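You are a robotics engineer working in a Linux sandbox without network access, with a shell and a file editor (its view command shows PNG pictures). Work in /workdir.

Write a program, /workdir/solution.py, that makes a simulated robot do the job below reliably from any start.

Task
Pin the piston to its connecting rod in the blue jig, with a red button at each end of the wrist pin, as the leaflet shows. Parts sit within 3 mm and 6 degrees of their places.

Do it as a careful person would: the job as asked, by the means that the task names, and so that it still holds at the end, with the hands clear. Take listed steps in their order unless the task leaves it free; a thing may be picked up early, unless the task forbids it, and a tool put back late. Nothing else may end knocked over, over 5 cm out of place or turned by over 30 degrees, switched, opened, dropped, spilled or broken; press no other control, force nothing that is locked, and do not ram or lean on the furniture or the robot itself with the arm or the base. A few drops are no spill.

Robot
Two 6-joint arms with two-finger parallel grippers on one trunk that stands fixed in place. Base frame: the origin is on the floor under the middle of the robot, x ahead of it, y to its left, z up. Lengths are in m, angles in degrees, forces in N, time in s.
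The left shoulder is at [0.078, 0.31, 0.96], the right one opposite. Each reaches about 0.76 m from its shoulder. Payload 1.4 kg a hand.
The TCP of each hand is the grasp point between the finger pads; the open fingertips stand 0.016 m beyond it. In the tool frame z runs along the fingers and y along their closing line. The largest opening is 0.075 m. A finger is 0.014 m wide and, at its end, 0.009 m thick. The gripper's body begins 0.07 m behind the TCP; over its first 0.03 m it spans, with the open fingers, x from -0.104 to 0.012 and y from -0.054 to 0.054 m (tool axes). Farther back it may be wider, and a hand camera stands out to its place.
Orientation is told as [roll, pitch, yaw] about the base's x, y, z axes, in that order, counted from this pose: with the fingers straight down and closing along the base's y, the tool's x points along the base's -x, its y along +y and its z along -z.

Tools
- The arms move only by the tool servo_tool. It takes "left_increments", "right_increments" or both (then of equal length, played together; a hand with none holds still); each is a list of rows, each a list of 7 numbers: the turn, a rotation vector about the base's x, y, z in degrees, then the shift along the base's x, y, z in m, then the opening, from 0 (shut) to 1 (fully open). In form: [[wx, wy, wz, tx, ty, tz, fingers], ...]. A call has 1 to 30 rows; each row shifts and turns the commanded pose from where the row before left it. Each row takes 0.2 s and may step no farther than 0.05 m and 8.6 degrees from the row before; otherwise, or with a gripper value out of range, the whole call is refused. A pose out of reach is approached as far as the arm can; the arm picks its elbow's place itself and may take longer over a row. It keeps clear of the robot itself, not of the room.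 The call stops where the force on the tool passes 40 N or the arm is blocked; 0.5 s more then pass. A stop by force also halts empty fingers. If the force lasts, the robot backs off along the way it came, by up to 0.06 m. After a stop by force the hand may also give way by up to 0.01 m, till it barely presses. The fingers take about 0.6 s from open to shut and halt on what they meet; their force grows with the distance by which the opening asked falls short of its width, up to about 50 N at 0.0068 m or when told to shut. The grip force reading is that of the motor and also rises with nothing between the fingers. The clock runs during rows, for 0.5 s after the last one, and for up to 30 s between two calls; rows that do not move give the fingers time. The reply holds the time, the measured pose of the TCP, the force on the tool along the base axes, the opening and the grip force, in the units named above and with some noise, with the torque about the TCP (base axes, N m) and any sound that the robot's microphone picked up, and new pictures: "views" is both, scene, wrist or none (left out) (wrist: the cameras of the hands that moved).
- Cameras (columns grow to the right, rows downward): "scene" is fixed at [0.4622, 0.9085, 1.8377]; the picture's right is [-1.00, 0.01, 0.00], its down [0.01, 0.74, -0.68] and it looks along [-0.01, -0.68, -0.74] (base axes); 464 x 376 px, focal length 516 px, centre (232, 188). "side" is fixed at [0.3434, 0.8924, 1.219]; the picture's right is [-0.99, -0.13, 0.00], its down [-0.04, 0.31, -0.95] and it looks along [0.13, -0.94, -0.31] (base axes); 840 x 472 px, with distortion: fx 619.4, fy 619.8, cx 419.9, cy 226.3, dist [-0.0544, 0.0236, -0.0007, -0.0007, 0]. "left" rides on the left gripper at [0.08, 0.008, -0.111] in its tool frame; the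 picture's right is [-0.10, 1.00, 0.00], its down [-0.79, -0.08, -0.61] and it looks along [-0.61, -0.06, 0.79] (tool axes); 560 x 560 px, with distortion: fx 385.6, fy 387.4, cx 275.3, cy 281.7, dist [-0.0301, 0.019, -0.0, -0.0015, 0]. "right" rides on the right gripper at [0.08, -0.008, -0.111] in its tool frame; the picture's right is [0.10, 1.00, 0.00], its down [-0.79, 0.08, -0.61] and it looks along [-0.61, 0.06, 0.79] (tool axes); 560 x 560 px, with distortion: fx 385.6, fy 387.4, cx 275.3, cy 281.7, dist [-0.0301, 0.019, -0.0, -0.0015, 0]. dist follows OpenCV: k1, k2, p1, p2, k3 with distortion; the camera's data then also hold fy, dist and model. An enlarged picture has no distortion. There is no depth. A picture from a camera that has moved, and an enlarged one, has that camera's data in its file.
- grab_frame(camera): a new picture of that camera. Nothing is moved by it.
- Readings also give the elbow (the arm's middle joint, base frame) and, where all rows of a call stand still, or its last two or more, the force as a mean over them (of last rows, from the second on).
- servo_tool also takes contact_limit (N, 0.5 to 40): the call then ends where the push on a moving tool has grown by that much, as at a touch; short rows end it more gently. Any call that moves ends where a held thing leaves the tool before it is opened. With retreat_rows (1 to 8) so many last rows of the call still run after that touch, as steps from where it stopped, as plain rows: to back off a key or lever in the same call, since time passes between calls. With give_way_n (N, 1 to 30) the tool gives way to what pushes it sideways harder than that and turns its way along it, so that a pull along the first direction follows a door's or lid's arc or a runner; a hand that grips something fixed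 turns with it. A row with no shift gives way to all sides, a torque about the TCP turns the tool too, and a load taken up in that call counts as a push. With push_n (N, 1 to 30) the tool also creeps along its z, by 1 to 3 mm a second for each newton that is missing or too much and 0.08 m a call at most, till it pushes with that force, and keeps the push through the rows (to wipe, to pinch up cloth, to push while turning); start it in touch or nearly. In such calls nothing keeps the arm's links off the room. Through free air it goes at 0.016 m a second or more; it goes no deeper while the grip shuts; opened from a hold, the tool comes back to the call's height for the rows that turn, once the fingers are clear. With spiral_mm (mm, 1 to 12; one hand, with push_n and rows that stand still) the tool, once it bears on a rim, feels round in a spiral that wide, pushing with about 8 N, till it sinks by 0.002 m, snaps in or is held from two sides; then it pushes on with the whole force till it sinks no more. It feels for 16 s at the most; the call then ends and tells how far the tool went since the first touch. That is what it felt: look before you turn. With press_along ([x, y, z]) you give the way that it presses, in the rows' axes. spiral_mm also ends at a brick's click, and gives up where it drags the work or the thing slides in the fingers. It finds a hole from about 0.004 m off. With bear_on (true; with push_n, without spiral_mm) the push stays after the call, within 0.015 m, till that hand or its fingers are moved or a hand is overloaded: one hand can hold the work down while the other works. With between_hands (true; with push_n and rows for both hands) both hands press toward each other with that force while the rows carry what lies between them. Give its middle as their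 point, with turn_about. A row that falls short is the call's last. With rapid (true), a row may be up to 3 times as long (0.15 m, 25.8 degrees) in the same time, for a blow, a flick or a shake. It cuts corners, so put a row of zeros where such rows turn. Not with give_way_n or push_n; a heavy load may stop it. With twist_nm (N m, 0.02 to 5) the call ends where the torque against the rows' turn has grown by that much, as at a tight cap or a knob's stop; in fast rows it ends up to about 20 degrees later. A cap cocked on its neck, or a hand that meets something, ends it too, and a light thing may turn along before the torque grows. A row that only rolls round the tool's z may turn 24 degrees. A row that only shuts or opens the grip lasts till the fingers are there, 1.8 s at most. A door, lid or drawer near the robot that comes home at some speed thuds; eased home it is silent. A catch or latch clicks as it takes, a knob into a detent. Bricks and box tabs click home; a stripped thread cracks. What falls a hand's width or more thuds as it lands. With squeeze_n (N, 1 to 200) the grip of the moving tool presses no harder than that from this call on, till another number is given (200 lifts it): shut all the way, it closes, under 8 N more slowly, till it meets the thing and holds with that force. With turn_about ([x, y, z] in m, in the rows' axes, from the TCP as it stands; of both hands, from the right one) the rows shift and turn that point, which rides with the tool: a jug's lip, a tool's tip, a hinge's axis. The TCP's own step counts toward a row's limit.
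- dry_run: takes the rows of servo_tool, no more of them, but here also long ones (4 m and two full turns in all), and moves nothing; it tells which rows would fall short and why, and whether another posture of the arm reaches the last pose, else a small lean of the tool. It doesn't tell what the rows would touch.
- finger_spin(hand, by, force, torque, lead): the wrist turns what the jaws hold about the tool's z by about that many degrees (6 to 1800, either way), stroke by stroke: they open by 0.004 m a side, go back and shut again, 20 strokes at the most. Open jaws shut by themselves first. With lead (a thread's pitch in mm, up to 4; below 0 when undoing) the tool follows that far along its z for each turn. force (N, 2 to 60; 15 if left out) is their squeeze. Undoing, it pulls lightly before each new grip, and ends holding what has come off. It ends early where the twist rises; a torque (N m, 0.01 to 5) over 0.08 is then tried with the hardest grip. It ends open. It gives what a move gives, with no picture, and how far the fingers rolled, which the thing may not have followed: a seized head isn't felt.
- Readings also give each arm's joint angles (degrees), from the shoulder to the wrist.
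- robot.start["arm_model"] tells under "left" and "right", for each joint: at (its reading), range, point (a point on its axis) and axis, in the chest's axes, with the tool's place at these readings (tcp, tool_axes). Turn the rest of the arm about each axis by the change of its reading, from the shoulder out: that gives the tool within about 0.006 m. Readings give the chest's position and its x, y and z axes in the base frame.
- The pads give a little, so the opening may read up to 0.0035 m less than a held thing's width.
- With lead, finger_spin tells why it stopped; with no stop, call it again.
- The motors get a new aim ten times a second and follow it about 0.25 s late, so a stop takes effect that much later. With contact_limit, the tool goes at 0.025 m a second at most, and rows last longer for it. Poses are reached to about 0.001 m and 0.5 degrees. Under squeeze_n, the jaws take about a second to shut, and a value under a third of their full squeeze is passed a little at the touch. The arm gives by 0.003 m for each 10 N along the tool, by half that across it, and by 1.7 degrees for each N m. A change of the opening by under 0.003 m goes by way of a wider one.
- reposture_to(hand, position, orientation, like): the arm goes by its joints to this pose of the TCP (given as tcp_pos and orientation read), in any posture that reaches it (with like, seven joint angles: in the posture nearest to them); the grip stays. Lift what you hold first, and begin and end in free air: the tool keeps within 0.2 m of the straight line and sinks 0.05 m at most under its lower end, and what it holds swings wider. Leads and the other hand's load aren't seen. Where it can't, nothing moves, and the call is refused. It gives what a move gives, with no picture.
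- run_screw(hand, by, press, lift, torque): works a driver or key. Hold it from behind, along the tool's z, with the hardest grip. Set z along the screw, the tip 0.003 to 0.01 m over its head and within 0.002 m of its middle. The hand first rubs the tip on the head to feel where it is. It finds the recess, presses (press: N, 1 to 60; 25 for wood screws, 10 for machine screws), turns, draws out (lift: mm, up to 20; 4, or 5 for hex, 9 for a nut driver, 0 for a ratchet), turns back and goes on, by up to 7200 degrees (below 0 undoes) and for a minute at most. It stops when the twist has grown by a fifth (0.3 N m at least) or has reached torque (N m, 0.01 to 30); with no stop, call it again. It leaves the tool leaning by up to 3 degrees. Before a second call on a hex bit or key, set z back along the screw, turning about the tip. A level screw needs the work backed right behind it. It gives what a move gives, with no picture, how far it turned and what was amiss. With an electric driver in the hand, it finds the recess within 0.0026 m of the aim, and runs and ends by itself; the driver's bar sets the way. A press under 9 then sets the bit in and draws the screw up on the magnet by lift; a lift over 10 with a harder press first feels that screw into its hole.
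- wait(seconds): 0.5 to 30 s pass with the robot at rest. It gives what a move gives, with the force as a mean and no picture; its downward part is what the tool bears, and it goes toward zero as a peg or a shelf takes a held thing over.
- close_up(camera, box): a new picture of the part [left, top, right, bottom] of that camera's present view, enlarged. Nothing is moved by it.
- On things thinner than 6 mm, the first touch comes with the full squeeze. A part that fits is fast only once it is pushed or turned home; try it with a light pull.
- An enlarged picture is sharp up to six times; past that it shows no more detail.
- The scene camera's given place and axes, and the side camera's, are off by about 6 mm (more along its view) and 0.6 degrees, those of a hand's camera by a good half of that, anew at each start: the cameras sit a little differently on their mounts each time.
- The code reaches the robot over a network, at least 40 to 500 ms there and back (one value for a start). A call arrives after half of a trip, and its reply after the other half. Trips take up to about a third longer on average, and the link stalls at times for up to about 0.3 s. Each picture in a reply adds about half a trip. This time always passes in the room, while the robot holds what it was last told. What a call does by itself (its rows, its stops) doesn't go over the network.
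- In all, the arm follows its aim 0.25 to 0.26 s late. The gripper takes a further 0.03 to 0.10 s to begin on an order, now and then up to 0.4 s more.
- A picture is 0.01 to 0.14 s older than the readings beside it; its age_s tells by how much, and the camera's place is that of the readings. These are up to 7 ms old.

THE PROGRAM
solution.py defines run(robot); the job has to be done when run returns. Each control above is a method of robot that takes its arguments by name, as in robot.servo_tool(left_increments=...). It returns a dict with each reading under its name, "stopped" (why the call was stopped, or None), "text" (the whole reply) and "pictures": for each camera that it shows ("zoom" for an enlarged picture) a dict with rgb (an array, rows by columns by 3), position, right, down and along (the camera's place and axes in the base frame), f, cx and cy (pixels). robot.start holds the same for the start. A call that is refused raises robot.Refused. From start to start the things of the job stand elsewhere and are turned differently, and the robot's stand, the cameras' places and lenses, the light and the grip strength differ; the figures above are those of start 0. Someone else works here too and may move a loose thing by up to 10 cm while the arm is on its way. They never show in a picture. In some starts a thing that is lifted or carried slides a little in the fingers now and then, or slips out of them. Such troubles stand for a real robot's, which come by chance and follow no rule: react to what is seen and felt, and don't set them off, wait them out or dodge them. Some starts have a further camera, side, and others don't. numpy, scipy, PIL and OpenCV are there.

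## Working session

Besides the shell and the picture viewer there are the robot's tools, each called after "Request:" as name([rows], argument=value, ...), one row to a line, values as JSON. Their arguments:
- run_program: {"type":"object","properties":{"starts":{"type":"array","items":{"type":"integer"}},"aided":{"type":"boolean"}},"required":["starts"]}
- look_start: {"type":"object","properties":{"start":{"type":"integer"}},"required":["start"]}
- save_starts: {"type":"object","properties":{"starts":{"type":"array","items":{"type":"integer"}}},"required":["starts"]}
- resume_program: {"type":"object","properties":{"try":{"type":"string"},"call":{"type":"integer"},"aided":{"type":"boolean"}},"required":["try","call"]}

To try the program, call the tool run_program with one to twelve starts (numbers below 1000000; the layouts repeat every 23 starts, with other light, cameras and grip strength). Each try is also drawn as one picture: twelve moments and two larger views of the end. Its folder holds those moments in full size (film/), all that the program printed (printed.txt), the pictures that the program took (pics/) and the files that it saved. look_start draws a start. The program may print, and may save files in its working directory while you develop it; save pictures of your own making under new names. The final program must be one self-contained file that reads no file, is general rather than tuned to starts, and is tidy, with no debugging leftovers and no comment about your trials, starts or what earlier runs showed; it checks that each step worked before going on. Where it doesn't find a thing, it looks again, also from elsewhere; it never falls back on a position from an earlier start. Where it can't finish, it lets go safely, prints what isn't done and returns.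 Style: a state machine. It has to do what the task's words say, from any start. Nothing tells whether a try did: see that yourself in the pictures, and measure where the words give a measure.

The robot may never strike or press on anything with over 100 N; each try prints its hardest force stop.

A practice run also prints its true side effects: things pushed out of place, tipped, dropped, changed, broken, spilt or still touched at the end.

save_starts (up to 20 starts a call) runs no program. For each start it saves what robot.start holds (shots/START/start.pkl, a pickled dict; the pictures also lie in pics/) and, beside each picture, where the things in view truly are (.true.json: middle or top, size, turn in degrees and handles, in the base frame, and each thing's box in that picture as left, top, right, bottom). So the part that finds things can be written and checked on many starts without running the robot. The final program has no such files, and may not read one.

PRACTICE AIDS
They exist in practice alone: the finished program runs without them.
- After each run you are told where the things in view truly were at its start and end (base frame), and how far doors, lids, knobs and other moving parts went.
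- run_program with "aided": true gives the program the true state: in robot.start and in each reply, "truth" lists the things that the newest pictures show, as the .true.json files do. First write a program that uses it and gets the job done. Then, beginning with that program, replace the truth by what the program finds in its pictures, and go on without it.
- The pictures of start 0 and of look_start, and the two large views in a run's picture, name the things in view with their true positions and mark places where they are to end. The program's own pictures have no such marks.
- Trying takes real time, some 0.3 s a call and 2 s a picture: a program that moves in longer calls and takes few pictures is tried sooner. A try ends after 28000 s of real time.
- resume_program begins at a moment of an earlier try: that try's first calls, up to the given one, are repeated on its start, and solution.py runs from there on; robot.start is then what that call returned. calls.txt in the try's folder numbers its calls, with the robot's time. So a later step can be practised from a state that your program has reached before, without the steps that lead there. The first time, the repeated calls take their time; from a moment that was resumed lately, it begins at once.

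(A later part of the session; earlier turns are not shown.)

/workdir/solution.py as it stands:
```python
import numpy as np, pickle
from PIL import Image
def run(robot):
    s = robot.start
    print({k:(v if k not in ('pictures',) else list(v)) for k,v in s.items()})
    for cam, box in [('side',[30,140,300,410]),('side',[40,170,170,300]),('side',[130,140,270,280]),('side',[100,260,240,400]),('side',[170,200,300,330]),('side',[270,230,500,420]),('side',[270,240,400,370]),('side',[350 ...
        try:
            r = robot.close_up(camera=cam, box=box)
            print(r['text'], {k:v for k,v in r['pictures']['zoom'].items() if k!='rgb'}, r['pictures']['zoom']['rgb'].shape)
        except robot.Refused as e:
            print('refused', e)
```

View /workdir/pics/scenes.png

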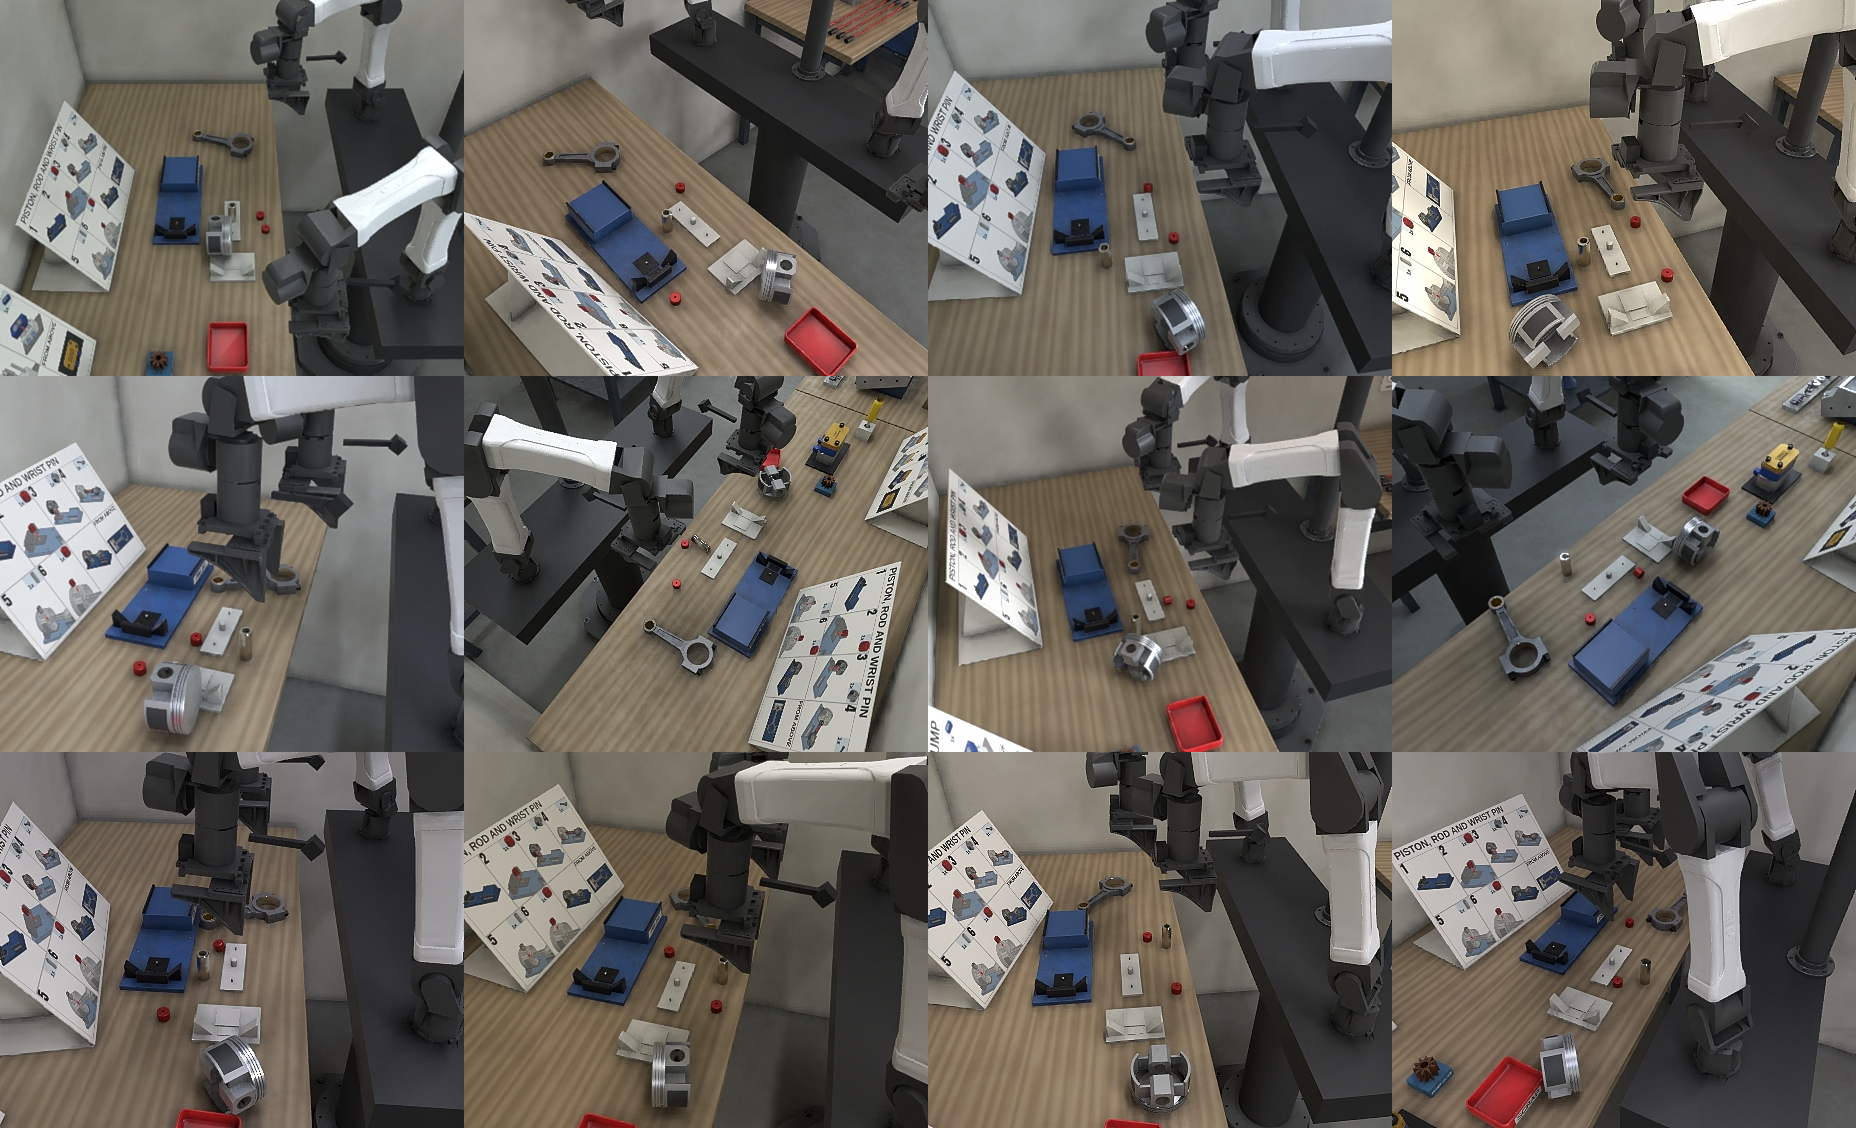

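Request:
save_starts(starts=[12,13,14,15,16,17,18,19,20,21,22,23,24,25])

```text
shots/12: start.pkl, pics/000_scene.true.json, pics/000_right.true.json, pics/000_left.true.json, pics/000_side.true.json
shots/13: start.pkl, pics/000_scene.true.json, pics/000_right.true.json, pics/000_left.true.json, pics/000_side.true.json
shots/14: start.pkl, pics/000_scene.true.json, pics/000_right.true.json, pics/000_left.true.json, pics/000_side.true.json
shots/15: start.pkl, pics/000_scene.true.json, pics/000_right.true.json, pics/000_left.true.json, pics/000_side.true.json
shots/16: start.pkl, pics/000_scene.true.json, pics/000_right.true.json, pics/000_left.true.json, pics/000_side.true.json
shots/17: start.pkl, pics/000_scene.true.json, pics/000_right.true.json, pics/000_left.true.json, pics/000_side.true.json
shots/18: start.pkl, pics/000_scene.true.json, pics/000_right.true.json, pics/000_left.true.json, pics/000_side.true.json
shots/19: start.pkl, pics/000_scene.true.json, pics/000_right.true.json, pics/000_left.true.json, pics/000_side.true.json
shots/20: start.pkl, pics/000_scene.true.json, pics/000_right.true.json, pics/000_left.true.json, pics/000_side.true.json
shots/21: start.pkl, pics/000_scene.true.json, pics/000_right.true.json, pics/000_left.true.json, pics/000_side.true.json
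shots/22: start.pkl, pics/000_scene.true.json, pics/000_right.true.json, pics/000_left.true.json, pics/000_side.true.json
shots/23: start.pkl, pics/000_scene.true.json, pics/000_right.true.json, pics/000_left.true.json, pics/000_side.true.json
shots/24: start.pkl, pics/000_scene.true.json, pics/000_right.true.json, pics/000_left.true.json, pics/000_side.true.json
shots/25: start.pkl, pics/000_scene.true.json, pics/000_right.true.json, pics/000_left.true.json, pics/000_side.true.json
```

```bash
cd /workdir; python3 - <<'EOF'
import pickle, json, glob, numpy as np
from PIL import Image
ims=[]
for s in range(12,26):
    d=pickle.load(open(f'shots/{s}/start.pkl','rb'))
    print(s, list(d['pictures']), d['left_tcp_pos'], d['right_tcp_pos'], np.round(d['pictures']['scene']['position'],2), d['pictures']['scene']['rgb'].shape, d['chest position'])
    seen={}
    for f in glob.glob(f'shots/{s}/pics/*.true.json'):
        for t in json.load(open(f))['things']:
            seen[(t['name'],tuple(t['centre']))]=t
    for k,t in sorted(seen.items()):
        if any(w in k[0] for w in ('pin','piston','rod','jig','scrap')): print('   ',t['name'],t['centre'],t['yaw'],t['tilt'])
    ims.append(d['pictures']['scene']['rgb'])
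W=Image.new('RGB',(464*4,376*3))
for i,im in enumerate(ims[:12]): W.paste(Image.fromarray(im),(464*(i%4),376*(i//4)))
W.save('pics/scenes2.png')
EOF
```

```text
12 ['scene', 'right', 'left', 'side'] [0.2985, 0.1515, 1.0209] [0.2822, -0.4323, 0.9689] [0.22 0.56 1.48] (376, 464, 3) [-0.0003, -0.0011, 0.9602]
    bushed connecting rod [0.369, -0.124, 0.742] -24.0 0
    forged piston [0.586, 0.22, 0.781] 82.0 120
    red pin button [0.362, 0.197, 0.739] -117.0 0
    red pin button [0.448, -0.004, 0.739] 125.0 0
    steel wrist pin [0.359, 0.039, 0.761] -90.0 0
13 ['scene', 'right', 'left', 'side'] [0.2758, 0.4432, 0.9681] [0.346, -0.193, 0.9691] [0.6  0.57 1.64] (376, 464, 3) [0.0006, 0.0001, 0.9604]
    bushed connecting rod [0.439, -0.256, 0.742] 135.0 0
    forged piston [0.485, 0.189, 0.759] 174.0 90
    piston leaflet [0.738, -0.124, 0.863] -91.0 0
    red pin button [0.291, 0.034, 0.739] -58.0 0
    red pin button [0.435, -0.082, 0.739] 154.0 0
    scrap tray [0.375, 0.38, 0.744] -90.0 0
    steel wrist pin [0.436, 0.004, 0.761] -46.0 0
14 ['scene', 'right', 'left', 'side'] [0.2768, 0.1856, 1.015] [0.2689, -0.0345, 0.9697] [0.1  1.02 1.65] (376, 464, 3) [0.0002, -0.0004, 0.9594]
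    bushed connecting rod [0.492, -0.105, 0.742] -79.0 0
    forged piston [0.441, 0.351, 0.78] -41.0 2
    red pin button [0.362, 0.16, 0.739] 82.0 0
    red pin button [0.464, 0.086, 0.747] 100.0 0
    steel wrist pin [0.38, 0.074, 0.761] -164.0 0
15 ['scene', 'right', 'left', 'side'] [0.3057, 0.1372, 0.9691] [0.2636, -0.4611, 1.0189] [0.63 0.59 1.41] (376, 464, 3) [-0.0001, 0.0011, 0.9599]
    bushed connecting rod [0.381, -0.205, 0.742] -136.0 0
    forged piston [0.414, 0.244, 0.78] 141.0 2
    red pin button [0.351, 0.094, 0.739] -11.0 0
    red pin button [0.457, -0.062, 0.739] -163.0 0
    scrap tray [0.425, 0.38, 0.744] -90.0 0
    steel wrist pin [0.334, 0.038, 0.761] 32.0 0
16 ['scene', 'right', 'left', 'side'] [0.2688, 0.4565, 0.9673] [0.2567, -0.4689, 0.9652] [0.88 0.91 1.74] (376, 464, 3) [0.0012, -0.0006, 0.9592]
    bushed connecting rod [0.521, -0.314, 0.742] -24.0 0
    forged piston [0.465, 0.209, 0.791] -90.0 0
    red pin button [0.456, -0.151, 0.739] 69.0 0
    red pin button [0.462, 0.146, 0.741] -3.0 90
    scrap tray [0.475, 0.43, 0.744] -90.0 0
    steel wrist pin [0.483, 0.057, 0.769] -37.0 0
17 ['scene', 'right', 'left', 'side'] [0.3141, 0.2431, 1.0252] [0.2671, -0.0483, 0.9698] [0.19 0.69 1.46] (376, 464, 3) [-0.0009, 0.0001, 0.9597]
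    bushed connecting rod [0.371, -0.086, 0.742] -76.0 0
    forged piston [0.39, 0.343, 0.78] -18.0 2
    red pin button [0.344, 0.153, 0.739] -122.0 0
    red pin button [0.472, 0.046, 0.739] -10.0 0
    scrap tray [0.425, 0.48, 0.744] -90.0 0
    steel wrist pin [0.322, 0.096, 0.761] -127.0 0
18 ['scene', 'right', 'left', 'side'] [0.2981, 0.2601, 1.0136] [0.3235, -0.0901, 0.9703] [0.78 0.61 1.46] (376, 464, 3) [-0.0007, -0.001, 0.9601]
    bushed connecting rod [0.41, -0.077, 0.742] -154.0 0
    forged piston [0.442, 0.219, 0.79] -130.0 11
    red pin button [0.34, 0.17, 0.739] -168.0 0
    red pin button [0.42, 0.084, 0.747] 91.0 0
    scrap tray [0.425, 0.48, 0.744] -90.0 0
    steel wrist pin [0.32, 0.114, 0.761] -27.0 0
19 ['scene', 'right', 'left', 'side'] [0.3169, 0.1017, 0.9709] [0.3356, -0.2096, 0.9699] [0.71 0.3  1.6 ] (376, 464, 3) [0.0007, -0.0, 0.96]
    bushed connecting rod [0.394, -0.337, 0.742] 0.0 0
    forged piston [0.379, 0.22, 0.759] -143.0 90
    piston leaflet [0.715, -0.001, 0.863] -87.0 0
    red pin button [0.302, -0.028, 0.739] -106.0 0
    red pin button [0.383, -0.155, 0.739] -80.0 0
    scrap tray [0.375, 0.331, 0.744] -90.0 0
    steel wrist pin [0.439, 0.028, 0.761] -97.0 0
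20 ['scene', 'right', 'left', 'side'] [0.2864, 0.2757, 0.9698] [0.273, 0.0015, 0.9709] [0.25 0.84 1.38] (376, 464, 3) [-0.0012, 0.0009, 0.9593]
    bushed connecting rod [0.509, -0.183, 0.742] 139.0 0
    forged piston [0.389, 0.387, 0.78] -177.0 2
    red pin button [0.375, 0.099, 0.739] -51.0 0
    red pin button [0.429, 0.256, 0.743] 50.0 30
    scrap tray [0.475, 0.53, 0.744] -90.0 0
    steel wrist pin [0.393, 0.165, 0.761] -64.0 0
21 ['scene', 'right', 'left', 'side'] [0.3578, 0.2476, 0.9704] [0.2762, -0.4401, 0.9668] [0.61 0.71 1.42] (376, 464, 3) [-0.0008, -0.0002, 0.9598]
    bushed connecting rod [0.606, -0.231, 0.742] 141.0 0
    forged piston [0.4, 0.332, 0.784] 128.0 10
    red pin button [0.404, 0.185, 0.739] -175.0 0
    red pin button [0.485, -0.084, 0.739] -173.0 0
    scrap tray [0.475, 0.48, 0.744] -90.0 0
    steel wrist pin [0.519, 0.089, 0.761] -175.0 0
22 ['scene', 'right', 'left', 'side'] [0.2815, 0.1827, 1.0028] [0.2692, -0.054, 0.9919] [0.45 0.69 1.58] (376, 464, 3) [0.0007, -0.0004, 0.9607]
    bushed connecting rod [0.385, -0.121, 0.742] -72.0 0
    forged piston [0.406, 0.381, 0.784] 92.0 11
    red pin button [0.288, 0.131, 0.739] 16.0 0
    red pin button [0.422, 0.128, 0.739] -159.0 0
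    steel wrist pin [0.381, 0.044, 0.761] -88.0 0
23 ['scene', 'right', 'left', 'side'] [0.3217, 0.0908, 0.9701] [0.3494, -0.1917, 0.9695] [0.35 0.56 1.5 ] (376, 464, 3) [0.0011, -0.0003, 0.9601]
    bushed connecting rod [0.496, -0.314, 0.742] 162.0 0
    forged piston [0.497, 0.095, 0.784] -2.0 23
    red pin button [0.375, 0.039, 0.739] 112.0 0
    red pin button [0.387, -0.009, 0.739] -99.0 0
    scrap tray [0.475, 0.38, 0.744] -90.0 0
    steel wrist pin [0.465, 0.005, 0.769] 90.0 0
24 ['scene', 'right', 'left', 'side'] [0.3346, 0.2151, 0.9701] [0.2672, -0.0604, 0.9685] [-0.09  0.93  1.59] (376, 464, 3) [-0.0002, -0.0018, 0.9603]
    bushed connecting rod [0.545, -0.243, 0.742] 139.0 0
    forged piston [0.447, 0.343, 0.78] 126.0 2
    red pin button [0.419, 0.005, 0.739] 176.0 0
    red pin button [0.62, 0.226, 0.739] 15.0 0
    scrap tray [0.475, 0.48, 0.744] -90.0 0
    steel wrist pin [0.517, 0.075, 0.761] 77.0 0
25 ['scene', 'right', 'left', 'side'] [0.2626, 0.4576, 1.0097] [0.3127, -0.1161, 0.9959] [0.28 0.62 1.64] (376, 464, 3) [-0.0003, 0.0011, 0.9606]
    bushed connecting rod [0.537, -0.305, 0.742] -43.0 0
    forged piston [0.439, 0.295, 0.781] 23.0 90
    red pin button [0.409, 0.08, 0.739] -90.0 0
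    red pin button [0.448, -0.077, 0.743] -38.0 25
    scrap tray [0.475, 0.392, 0.744] -93.0 0
    steel wrist pin [0.561, 0.122, 0.761] 3.0 0
```

View /workdir/pics/scenes2.png

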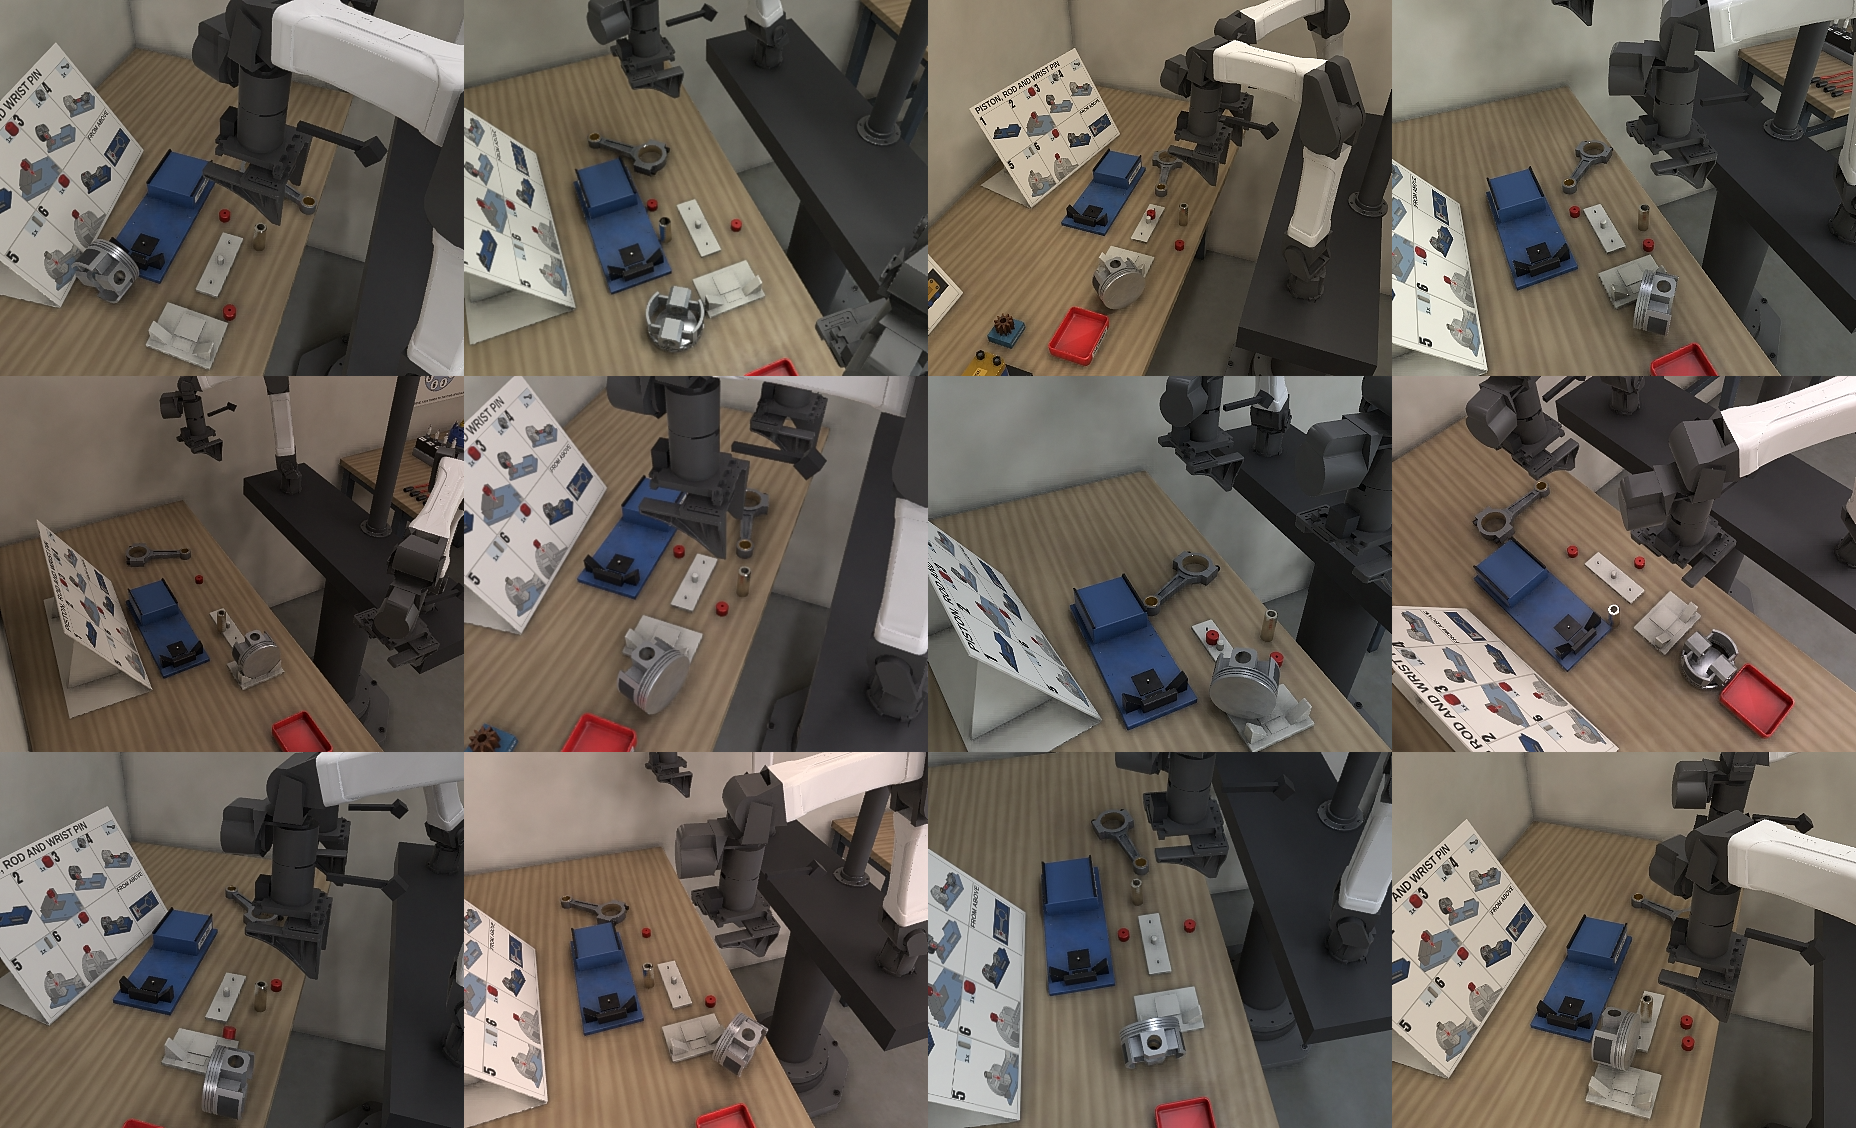

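```bash
cd /workdir; mkdir -p dev; cat > dev/base.py <<'EOF'
import numpy as np, pickle, os, time
from scipy.spatial.transform import Rotation as Rot
R0 = np.diag([-1., 1., -1.])
def rpy(r, p, y): return Rot.from_euler('xyz', [r, p, y], degrees=True).as_matrix() @ R0
LOG = []
class Arm:
    def __init__(s, robot, side):
        s.robot, s.side = robot, side
        s.take(robot.start); s.cp, s.cR = s.p.copy(), s.R.copy(); s.g = min(1.0, s.w/0.075)
    def take(s, r):
        s.r = r
        s.p = np.array(r[s.side+'_tcp_pos']); s.R = rpy(*r[s.side+'_orientation']); s.w = r[s.side+'_width']
    def go(s, p, R=None, g=None, step=0.03, rstep=7, hold=2, **kw):
        R = s.cR if R is None else R
        g = s.g if g is None else g
        d = np.array(p)-s.cp; w = Rot.from_matrix(R@s.cR.T).as_rotvec(degrees=True)
        n = int(max(1, np.ceil(np.linalg.norm(d)/step), np.ceil(np.linalg.norm(w)/rstep)))
        rows = [[*(w/n), *(d/n), g]]*n + [[0]*6+[g]]*hold
        for i in range(0, len(rows), 30):
            r = s.robot.servo_tool(**{s.side+'_increments': [list(map(float,x)) for x in rows[i:i+30]]}, **kw)
        s.take(r); s.cp, s.cR, s.g = np.array(p, float), R, g
        print(s.side, 'cmd', np.round(s.cp,4), 'err', np.round((s.p-s.cp)*1e3,1), np.round(Rot.from_matrix(s.R@s.cR.T).as_rotvec(degrees=True),1), r[s.side+'_joint angles'], r[s.side+'_contact_force'], r[s.side+'_width'], r['stopped'])
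        return r
    def shot(s, tag='', boxes=()):
        r = s.robot.grab_frame(camera=s.side)
        LOG.append((tag, s.r, r))
        for b in boxes:
            z = s.robot.close_up(camera=s.side, box=list(b)); LOG.append((tag+'z', s.r, z))
        return r
def dump():
    pickle.dump(LOG, open('log.pkl', 'wb'))
EOF
cat > dev/e1.py <<'EOF'
def run(robot):
    print(os.getcwd(), os.listdir('.'), os.path.exists('/workdir/dev'))
    L, R = Arm(robot,'left'), Arm(robot,'right')
    R.go([0.45,-0.15,0.98], rpy(0,0,0))
    R.go([0.55,-0.13,0.98], rpy(0,-20,0))
    r=R.shot('leaf')
    print(list(r), r['text'])
    R.go([0.58,-0.10,1.0], rpy(0,-45,0))
    R.shot('leaf')
    R.go([0.55,-0.10,1.05], rpy(0,-35,0))
    R.shot('leaf')
    print(R.r['text'])
    dump()
EOF
cat dev/base.py dev/e1.py > solution.py
```

```text
(no output)
```

Request:
run_program(starts=[16], aided=true)

```text
start 16: the program ran to its end; ended at 9 s after 7 calls; force stops 0; side effects: none; picture: runs/004_start16/film.png
truly, at the start (base frame, m): red pin button middle [0.462, 0.146, 0.741], turned -3.0 degrees; forged piston middle [0.465, 0.209, 0.791], turned -90.0 degrees; bushed connecting rod middle [0.521, -0.314, 0.742], turned -24.0 degrees; steel wrist pin middle [0.483, 0.057, 0.769], turned -37.0 degrees; red pin button middle [0.456, -0.151, 0.739], turned 69.0 degrees; scrap tray middle [0.475, 0.43, 0.744], turned -90.0 degrees; black cover nut middle [0.557, 0.577, 0.827], turned -90.0 degrees; black cover nut middle [0.592, 0.577, 0.827], turned -90.0 degrees; gold pump cover middle [0.575, 0.62, 0.814], turned -90.0 degrees; blue gear housing middle [0.575, 0.62, 0.792], turned -90.0 degrees; black cover nut middle [0.575, 0.666, 0.827], turned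 -90.0 degrees; rusty gear middle [0.625, 0.47, 0.764], turned -90.0 degrees; gear carton middle [0.625, 0.47, 0.74], turned -90.0 degrees
truly, at the end (base frame, m): red pin button middle [0.462, 0.146, 0.741], turned -3.0 degrees; forged piston middle [0.465, 0.209, 0.791], turned -90.0 degrees; bushed connecting rod middle [0.521, -0.314, 0.742], turned -24.0 degrees; steel wrist pin middle [0.483, 0.057, 0.769], turned -37.0 degrees; red pin button middle [0.456, -0.151, 0.739], turned 69.0 degrees; scrap tray middle [0.475, 0.43, 0.744], turned -90.0 degrees; black cover nut middle [0.557, 0.577, 0.827], turned -90.0 degrees; piston leaflet middle [0.796, -0.06, 0.863], turned -93.0 degrees; black cover nut middle [0.592, 0.577, 0.827], turned -90.0 degrees; gold pump cover middle [0.575, 0.62, 0.814], turned -90.0 degrees; blue gear housing middle [0.575, 0.62, 0.792], turned -90.0 degrees; black cover nut middle [0.575, 0.666, 0.827], turned -90.0 degrees; rusty gear middle [0.625, 0.47, 0.764], turned -90.0 degrees; gear carton middle [0.625, 0.47, 0.74], turned -90.0 degrees
/workdir/runs/004_start16 ['.link', 'solution.py', 'printed.txt', 'pics'] True
right cmd [ 0.45 -0.15  0.98] err [ 13.2 -20.3  -3.1] [ 2.8 -8.1  0.1] [16.0, 38.1, 0.0, 53.6, 79.8, 89.5, 15.9] [1.9, 0.4, -1.4] 0.0748 None
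right cmd [ 0.55 -0.13  0.98] err [-19.9 -29.5   0.9] [ 1.  -0.3 -0.1] [16.8, 45.6, 0.0, 40.5, 74.1, 94.8, 16.2] [-6.7, -3.2, -2.8] 0.0748 None
['stopped', 'text', 'taken', 'truth', 'pictures'] taken
right cmd [ 0.58 -0.1   1.  ] err [-19.  -29.4  -9.5] [0.4 1.  0. ] [22.1, 29.2, 0.0, 73.2, 35.8, 104.8, 16.6] [9.2, 3.8, 2.7] 0.0748 None
right cmd [ 0.55 -0.1   1.05] err [-19.5 -33.5   3.8] [-0.1 -1.4 -0.3] [22.1, 33.4, 0.0, 48.6, 63.8, 103.1, 18.3] [-7.7, -3.6, -4.2] 0.0748 None
t: 8.8
left_tcp_pos: [0.2689, 0.4564, 0.9673]
left_orientation: [0.2, 0.1, 0.3]
left_contact_force: [0.6, -0.6, 0.0]
left_mean force: [0.3, 0.21, -0.01]
left_torque: [0.0, -0.03, -0.01]
left_width: 0.0752
left_grasp_force: 0.0
left_joint angles: [-31.7, 5.6, 0.0, 101.4, 72.8, 90.3, -31.6]
left_elbow: [0.0986, 0.3195, 1.2258]
right_tcp_pos: [0.5305, -0.1335, 1.0538]
right_orientation: [-0.1, -36.4, -0.2]
right_contact_force: [-7.7, -3.6, -4.2]
right_mean force: [-7.65, -3.71, -4.65]
right_torque: [0.0, -0.07, 0.02]
right_width: 0.0748
right_grasp_force: 0.1
right_joint angles: [22.1, 33.4, 0.0, 48.6, 63.8, 103.1, 18.3]
right_elbow: [0.2112, -0.2376, 1.179]
right joints allow a turn about the tool's z of: [100.0, -140.0]
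chest position: [0.0012, -0.0006, 0.9592]
chest axes: [[1.0, 0.0, 0.0], [0.0, 1.0, 0.0], [0.0, 0.0, 1.0]]
```

```bash
cd /workdir; ls runs/004_start16 runs/004_start16/pics; cat runs/004_start16/calls.txt | cut -c1-300; python3 - <<'EOF'
from PIL import Image
import glob
fs=sorted(glob.glob('runs/004_start16/pics/00[1-9]*.png'))
W=Image.new('RGB',(560*len(fs),560))
for i,f in enumerate(fs): W.paste(Image.open(f).rotate(180),(560*i,0))
W.save('pics/a.png')
EOF
```

```text
runs/004_start16:
calls.txt
film
film.png
log.pkl
pics
printed.txt
solution.py

runs/004_start16/pics:
000_left.json
000_left.png
000_right.json
000_right.png
000_scene.json
000_scene.png
000_side.json
000_side.png
004_right.json
004_right.png
006_right.json
006_right.png
008_right.json
008_right.png
1 3.4 s servo_tool
2 5.2 s servo_tool
3 5.3 s grab_frame
4 7.2 s servo_tool
5 7.3 s grab_frame
6 8.8 s servo_tool
7 8.9 s grab_frame
```

View /workdir/pics/a.png

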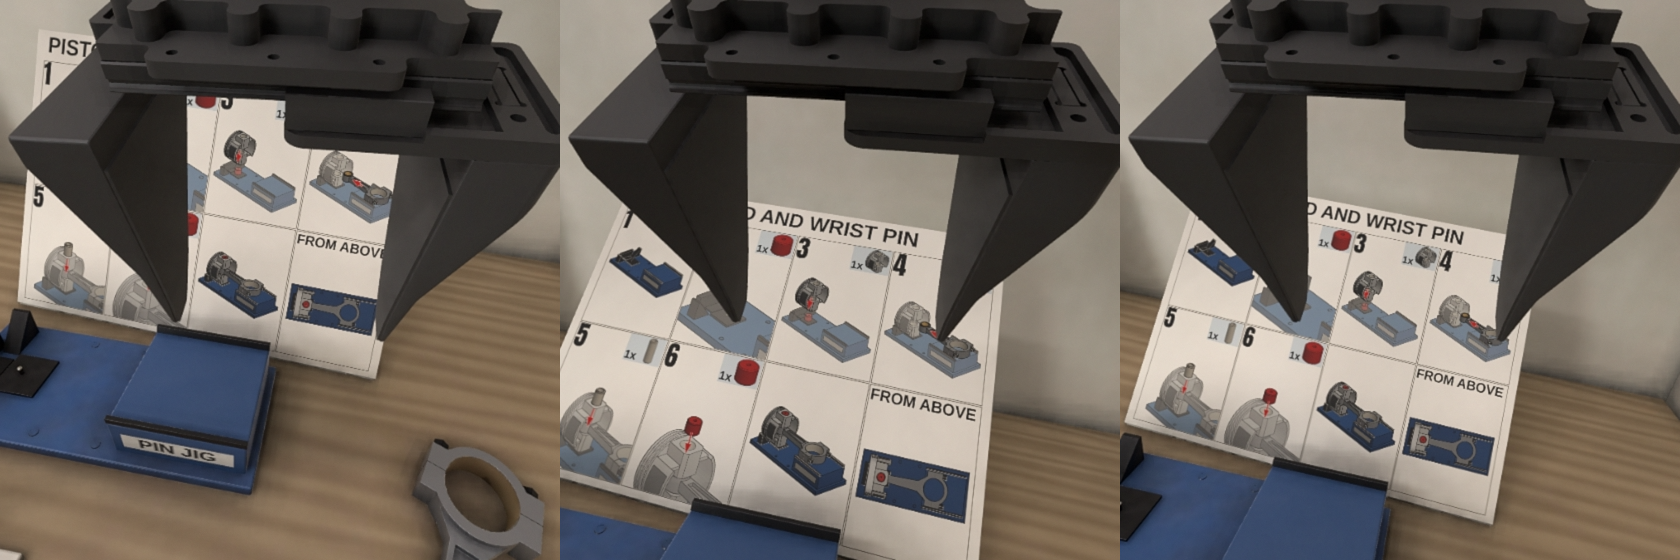

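```bash
cd /workdir; cat > dev/kin.py <<'EOF'
class Kin:
    """Forward and inverse kinematics of one arm from the model in robot.start."""
    LIVE = [0, 1, 3, 4, 5, 6]
    def __init__(s, start, side):
        m = start['arm_model'][side]
        c = np.array(start['chest position']); A = np.array(start['chest axes']).T
        s.q0 = np.radians(np.array(m['at'])[s.LIVE])
        s.lim = np.radians(np.array(m['range'])[s.LIVE])
        s.pt = np.array(m['point'])[s.LIVE] @ A.T + c
        ax = np.array(m['axis'])[s.LIVE] @ A.T
        s.ax = ax/np.linalg.norm(ax, axis=1)[:, None]
        s.p0 = A @ np.array(m['tcp']) + c
        u, _, vt = np.linalg.svd(A @ np.array(m['tool_axes']).T); s.R0 = u @ vt
    def fk(s, q, full=False):
        R, t = np.eye(3), np.zeros(3); pts, axs = [], []
        Rs = Rot.from_rotvec(s.ax*(np.asarray(q)-s.q0)[:, None]).as_matrix()
        for i in range(6):
            pts.append(R @ s.pt[i] + t); axs.append(R @ s.ax[i])
            t = t + R @ (s.pt[i] - Rs[i] @ s.pt[i]); R = R @ Rs[i]
        p, Rt = R @ s.p0 + t, R @ s.R0
        return (p, Rt, np.array(pts), np.array(axs)) if full else (p, Rt)
    def jac(s, q):
        p, R, pts, axs = s.fk(q, True)
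        return p, R, np.vstack([np.cross(axs, p-pts).T, axs.T])
    def ik(s, p, R, q, iters=40):
        q = np.array(q, float)
        for _ in range(iters):
            pc, Rc, J = s.jac(q)
            e = np.r_[p-pc, 0.2*Rot.from_matrix(R @ Rc.T).as_rotvec()]
            if np.abs(e).max() < 1e-4: return q, True
            J[3:] *= 0.2
            dq = np.linalg.solve(J.T @ J + 1e-4*np.eye(6), J.T @ e)
            q = np.clip(q + dq*min(1, 0.5/np.abs(dq).max()), s.lim[:, 0], s.lim[:, 1])
        return q, False
EOF
cat > dev/t1.py <<'EOF'
exec(open('/workdir/dev/base.py').read()); exec(open('/workdir/dev/kin.py').read())
np.set_printoptions(precision=4, suppress=True, linewidth=150)
st=pickle.load(open('/workdir/shots/16/start.pkl','rb'))
for side in ('left','right'):
    K=Kin(st,side)
    print(K.fk(np.radians([0,0,90,0,90,0]),True))
log=pickle.load(open('/workdir/runs/004_start16/log.pkl','rb'))
for tag,r,_ in log:
    q=np.radians(np.array(r['right_joint angles'])[K.LIVE]); p,R=K.fk(q)
    print(p-r['right_tcp_pos'], Rot.from_matrix(R@rpy(*r['right_orientation']).T).as_rotvec(degrees=True))
print(K.ik(np.array([.45,-.15,.98]),rpy(0,0,0),K.q0))
for z in (0.74,0.8,0.85,0.9,0.95,1.0):
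    for pitch in (20,0,-10,-20,-30,-45,-60,-90):
        ok=[]
        q=np.radians([0,40,90,30,90,0])
        for x in np.arange(0.15,0.85,0.01):
            qq,o=K.ik(np.array([x,-.3,z]),rpy(0,pitch,0),q)
            if o and qq[2]>np.radians(15): ok.append(x-0.06)
        print(z,pitch,(round(min(ok),2),round(max(ok),2)) if ok else None,end=' | ')
    print()
EOF
python3 dev/t1.py
```

```text
Traceback (most recent call last):
  File "/workdir/dev/t1.py", line 5, in <module>
    K=Kin(st,side)
  File "<string>", line 5, in __init__
KeyError: 'arm_model'
```

```bash
cd /workdir; python3 - <<'EOF'
import pickle
t=open('runs/001_start0/printed.txt').readline()
d=eval(t); pickle.dump(d,open('dev/start0_model.pkl','wb'))
print(list(pickle.load(open('shots/16/start.pkl','rb'))))
EOF
sed -i 's#/workdir/shots/16/start.pkl#/workdir/dev/start0_model.pkl#' dev/t1.py; python3 dev/t1.py
```

```text
['stopped', 'text', 't', 'left_tcp_pos', 'left_orientation', 'left_contact_force', 'left_torque', 'left_width', 'left_grasp_force', 'left_joint angles', 'left_elbow', 'right_tcp_pos', 'right_orientation', 'right_contact_force', 'right_torque', 'right_width', 'right_grasp_force', 'right_joint angles', 'right_elbow', 'chest position', 'chest axes', 'pictures']
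(array([0.5643, 0.2998, 1.2401]), array([[-0.0001,  0.0002,  1.    ],
       [-0.    ,  1.    , -0.0002],
       [-1.    , -0.    , -0.0001]]), array([[0.059 , 0.2998, 0.9192],
       [0.079 , 0.2998, 0.9601],
       [0.079 , 0.2998, 1.2241],
       [0.324 , 0.2997, 1.2841],
       [0.398 , 0.2998, 1.3235],
       [0.4333, 0.2998, 1.2841]]), array([[ 0.    ,  0.    , -1.    ],
       [ 0.0001,  1.    ,  0.    ],
       [ 0.0001,  1.    ,  0.    ],
       [ 0.0001,  1.    , -0.    ],
       [ 0.    ,  0.    ,  1.    ],
       [-1.    ,  0.0002,  0.    ]]))
(array([ 0.5642, -0.3001,  1.2401]), array([[-0.    , -0.0001,  1.    ],
       [ 0.0001,  1.    ,  0.0001],
       [-1.    ,  0.0001, -0.    ]]), array([[ 0.059 , -0.3002,  0.9192],
       [ 0.079 , -0.3002,  0.9601],
       [ 0.079 , -0.3002,  1.2241],
       [ 0.324 , -0.3002,  1.284 ],
       [ 0.398 , -0.3002,  1.3235],
       [ 0.4333, -0.3002,  1.2841]]), array([[ 0.    ,  0.    ,  1.    ],
       [-0.0001,  1.    ,  0.    ],
       [-0.0001,  1.    ,  0.    ],
       [-0.0001,  1.    ,  0.    ],
       [ 0.    ,  0.    , -1.    ],
       [ 1.    ,  0.0001, -0.    ]]))
[-0.0008 -0.0004 -0.0004] [ 0.0534 -0.017   0.0727]
[-0.0013 -0.0001  0.0005] [ 0.0262  0.1226 -0.0115]
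[ 0.0003 -0.0012 -0.001 ] [-0.0015  0.0673 -0.0154]
(array([0.3323, 0.9312, 0.431 , 1.5359, 1.5707, 0.3324]), False)
0.74 20 (np.float64(0.09), np.float64(0.4)) | 0.74 0 (np.float64(0.09), np.float64(0.49)) | 0.74 -10 (np.float64(0.1), np.float64(0.53)) | 0.74 -20 (np.float64(0.15), np.float64(0.57)) | 0.74 -30 (np.float64(0.19), np.float64(0.61)) | 0.74 -45 (np.float64(0.25), np.float64(0.67)) | 0.74 -60 (np.float64(0.34), np.float64(0.71)) | 0.74 -90 (np.float64(0.59), np.float64(0.74)) | 
0.8 20 (np.float64(0.09), np.float64(0.39)) | 0.8 0 (np.float64(0.09), np.float64(0.48)) | 0.8 -10 (np.float64(0.09), np.float64(0.52)) | 0.8 -20 (np.float64(0.09), np.float64(0.56)) | 0.8 -30 (np.float64(0.15), np.float64(0.61)) | 0.8 -45 (np.float64(0.24), np.float64(0.67)) | 0.8 -60 (np.float64(0.29), np.float64(0.72)) | 0.8 -90 (np.float64(0.56), np.float64(0.76)) | 
0.85 20 (np.float64(0.09), np.float64(0.37)) | 0.85 0 (np.float64(0.09), np.float64(0.47)) | 0.85 -10 (np.float64(0.09), np.float64(0.51)) | 0.85 -20 (np.float64(0.09), np.float64(0.55)) | 0.85 -30 (np.float64(0.09), np.float64(0.6)) | 0.85 -45 (np.float64(0.14), np.float64(0.66)) | 0.85 -60 (np.float64(0.28), np.float64(0.71)) | 0.85 -90 (np.float64(0.53), np.float64(0.77)) | 
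0.9 20 (np.float64(0.09), np.float64(0.33)) | 0.9 0 (np.float64(0.09), np.float64(0.45)) | 0.9 -10 (np.float64(0.09), np.float64(0.49)) | 0.9 -20 (np.float64(0.09), np.float64(0.54)) | 0.9 -30 (np.float64(0.09), np.float64(0.58)) | 0.9 -45 (np.float64(0.11), np.float64(0.65)) | 0.9 -60 (np.float64(0.18), np.float64(0.71)) | 0.9 -90 (np.float64(0.47), np.float64(0.77)) | 
0.95 20 (np.float64(0.09), np.float64(0.26)) | 0.95 0 (np.float64(0.09), np.float64(0.41)) | 0.95 -10 (np.float64(0.09), np.float64(0.47)) | 0.95 -20 (np.float64(0.09), np.float64(0.52)) | 0.95 -30 (np.float64(0.09), np.float64(0.56)) | 0.95 -45 (np.float64(0.09), np.float64(0.63)) | 0.95 -60 (np.float64(0.16), np.float64(0.69)) | 0.95 -90 (np.float64(0.34), np.float64(0.77)) | 
1.0 20 None | 1.0 0 (np.float64(0.09), np.float64(0.35)) | 1.0 -10 (np.float64(0.09), np.float64(0.43)) | 1.0 -20 (np.float64(0.09), np.float64(0.49)) | 1.0 -30 (np.float64(0.09), np.float64(0.54)) | 1.0 -45 (np.float64(0.09), np.float64(0.61)) | 1.0 -60 (np.float64(0.11), np.float64(0.68)) | 1.0 -90 (np.float64(0.24), np.float64(0.76)) | 
```

```bash
cd /workdir; cat > dev/e2.py <<'EOF'
def run(robot):
    L, R = Arm(robot,'left'), Arm(robot,'right')
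    R.go([0.45,-0.25,0.98], rpy(0,-35,0))
    R.go([0.58,-0.10,1.05], rpy(0,-60,0))
    r=R.shot('leaf', [(90,20,330,260),(250,20,490,260),(330,20,560,250)])
    R.go([0.58,-0.10,1.05])
    R.go([0.58,-0.10,1.05],hold=10)
    for k in range(6): R.go([0.58,-0.10+0.001*(k+1),1.05])
    for k in range(8): R.go([0.58,-0.094-0.001*(k+1),1.05])
    for k in range(6): R.go([0.58,-0.102,1.05+0.001*(k+1)])
    for k in range(8): R.go([0.58,-0.102,1.056-0.001*(k+1)])
    for k in range(6): R.go([0.58+0.001*(k+1),-0.102,1.048])
    for k in range(8): R.go([0.586-0.001*(k+1),-0.102,1.048])
    R.go([0.62,0.0,1.0], rpy(0,-60,0))
    r=R.shot('leaf', [(20,20,300,300),(250,20,530,300)])
    dump()
EOF
cat dev/base.py dev/kin.py dev/e2.py > solution.py
```

```text
(no output)
```

Request:
run_program(starts=[16], aided=true)

```text
start 16: the program ran to its end; ended at 68 s after 54 calls; force stops 0; side effects: none; picture: runs/005_start16/film.png
truly, at the start (base frame, m): red pin button middle [0.462, 0.146, 0.741], turned -3.0 degrees; forged piston middle [0.465, 0.209, 0.791], turned -90.0 degrees; bushed connecting rod middle [0.521, -0.314, 0.742], turned -24.0 degrees; steel wrist pin middle [0.483, 0.057, 0.769], turned -37.0 degrees; red pin button middle [0.456, -0.151, 0.739], turned 69.0 degrees; scrap tray middle [0.475, 0.43, 0.744], turned -90.0 degrees; black cover nut middle [0.557, 0.577, 0.827], turned -90.0 degrees; black cover nut middle [0.592, 0.577, 0.827], turned -90.0 degrees; gold pump cover middle [0.575, 0.62, 0.814], turned -90.0 degrees; blue gear housing middle [0.575, 0.62, 0.792], turned -90.0 degrees; black cover nut middle [0.575, 0.666, 0.827], turned -90.0 degrees; rusty gear middle [0.625, 0.47, 0.764], turned -90.0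 degrees; gear carton middle [0.625, 0.47, 0.74], turned -90.0 degrees
truly, at the end (base frame, m): red pin button middle [0.462, 0.146, 0.741], turned -3.0 degrees; forged piston middle [0.465, 0.209, 0.791], turned -90.0 degrees; bushed connecting rod middle [0.521, -0.314, 0.742], turned -24.0 degrees; steel wrist pin middle [0.483, 0.057, 0.769], turned -37.0 degrees; red pin button middle [0.456, -0.151, 0.739], turned 69.0 degrees; piston leaflet middle [0.796, -0.06, 0.863], turned -93.0 degrees; scrap tray middle [0.475, 0.43, 0.744], turned -90.0 degrees; black cover nut middle [0.557, 0.577, 0.827], turned -90.0 degrees; black cover nut middle [0.592, 0.577, 0.827], turned -90.0 degrees; gold pump cover middle [0.575, 0.62, 0.814], turned -90.0 degrees; blue gear housing middle [0.575, 0.62, 0.792], turned -90.0 degrees; black cover nut middle [0.575, 0.666, 0.827], turned -90.0 degrees; rusty gear middle [0.625, 0.47, 0.764], turned -90.0 degrees; gear carton middle [0.625, 0.47, 0.74], turned -90.0 degrees
 0.0, 76.3, 22.3, 112.7, 14.2] [1.8, 0.6, 1.4] 0.0748 None
right cmd [ 0.58  -0.102  1.049] err [-2.1 -0.1 -0.7] [-0.1  0.5 -0.1] [26.5, 24.6, 0.0, 76.7, 22.1, 112.7, 14.2] [2.3, 0.3, 1.3] 0.0748 None
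right cmd [ 0.58  -0.102  1.048] err [-1.   0.9 -2.7] [-0.1  0.5 -0.2] [26.5, 24.6, 0.0, 77.0, 21.8, 112.7, 14.2] [2.1, 1.2, 1.6] 0.0748 None
right cmd [ 0.581 -0.102  1.048] err [-2.   1.  -2.9] [-0.1  0.5 -0.2] [26.5, 24.6, 0.0, 77.0, 21.8, 112.7, 14.2] [0.4, 1.1, 1.0] 0.0748 None
right cmd [ 0.582 -0.102  1.048] err [-1.2 -0.6  2.6] [ 0.2 -0.1 -0.2] [26.5, 24.7, 0.0, 76.3, 21.7, 112.7, 14.2] [-4.9, -2.7, -2.2] 0.0748 None
right cmd [ 0.583 -0.102  1.048] err [-1.8  0.9  3.9] [ 0.3 -0.2 -0.2] [26.4, 24.9, 0.0, 76.0, 21.7, 112.7, 14.2] [-3.7, -1.2, -2.8] 0.0748 None
right cmd [ 0.584 -0.102  1.048] err [-0.7  1.6  3.9] [ 0.3 -0.4 -0.2] [26.4, 25.2, 0.0, 75.6, 21.7, 112.7, 14.2] [-3.9, -2.2, -3.0] 0.0748 None
right cmd [ 0.585 -0.102  1.048] err [-1.7  0.7  4. ] [ 0.4 -0.5 -0.2] [26.4, 25.4, 0.0, 75.2, 21.6, 112.7, 14.2] [-4.8, -1.3, -2.0] 0.0748 None
right cmd [ 0.586 -0.102  1.048] err [-0.5  2.1  4. ] [ 0.4 -0.6 -0.3] [26.3, 25.6, 0.0, 74.9, 21.6, 112.7, 14.2] [-5.1, -2.2, -1.5] 0.0748 None
right cmd [ 0.585 -0.102  1.048] err [0.6 2.1 4.2] [ 0.4 -0.6 -0.3] [26.3, 25.6, 0.0, 74.8, 21.7, 112.7, 14.2] [-3.5, -1.8, -2.1] 0.0748 None
right cmd [ 0.584 -0.102  1.048] err [-2.3  0.4 -7.4] [-0.3  0.8 -0.3] [26.4, 25.7, 0.0, 76.5, 21.6, 112.7, 14.2] [3.0, 1.4, 1.5] 0.0748 None
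right cmd [ 0.583 -0.102  1.048] err [-1.4  0.5 -9.2] [-0.3  1.  -0.2] [26.4, 25.7, 0.0, 76.7, 21.5, 112.7, 14.2] [3.3, 2.0, 1.4] 0.0748 None
right cmd [ 0.582 -0.102  1.048] err [ -2.2   0.1 -11.5] [-0.4  1.2 -0.1] [26.4, 25.6, 0.0, 77.3, 21.3, 112.7, 14.2] [3.9, 2.3, 1.7] 0.0748 None
right cmd [ 0.581 -0.102  1.048] err [ -0.3   0.4 -11.1] [-0.4  1.2  0. ] [26.5, 25.5, 0.0, 77.6, 21.1, 112.7, 14.2] [4.0, 2.1, 0.0] 0.0748 None
right cmd [ 0.58  -0.102  1.048] err [ -2.2  -0.2 -11.3] [-0.4  1.2  0. ] [26.5, 25.2, 0.0, 77.9, 21.1, 112.7, 14.2] [2.6, 2.8, 0.8] 0.0748 None
right cmd [ 0.579 -0.102  1.048] err [ -1.6   1.  -12.1] [-0.5  1.3 -0.1] [26.6, 25.2, 0.0, 78.0, 21.2, 112.8, 14.2] [4.7, 2.5, 2.1] 0.0748 None
right cmd [ 0.578 -0.102  1.048] err [ -1.3   0.7 -11.8] [-0.4  1.5 -0.1] [26.6, 24.9, 0.0, 78.5, 21.0, 112.8, 14.2] [4.1, 2.0, 1.0] 0.0748 None
right cmd [0.62 0.   1.  ] err [-2.2 -0.1 -0.5] [ 0.4 -0.1  0.5] [34.3, 47.5, 0.0, 50.8, 26.2, 118.7, 18.8] [-7.9, -6.1, -3.6] 0.0748 None
```

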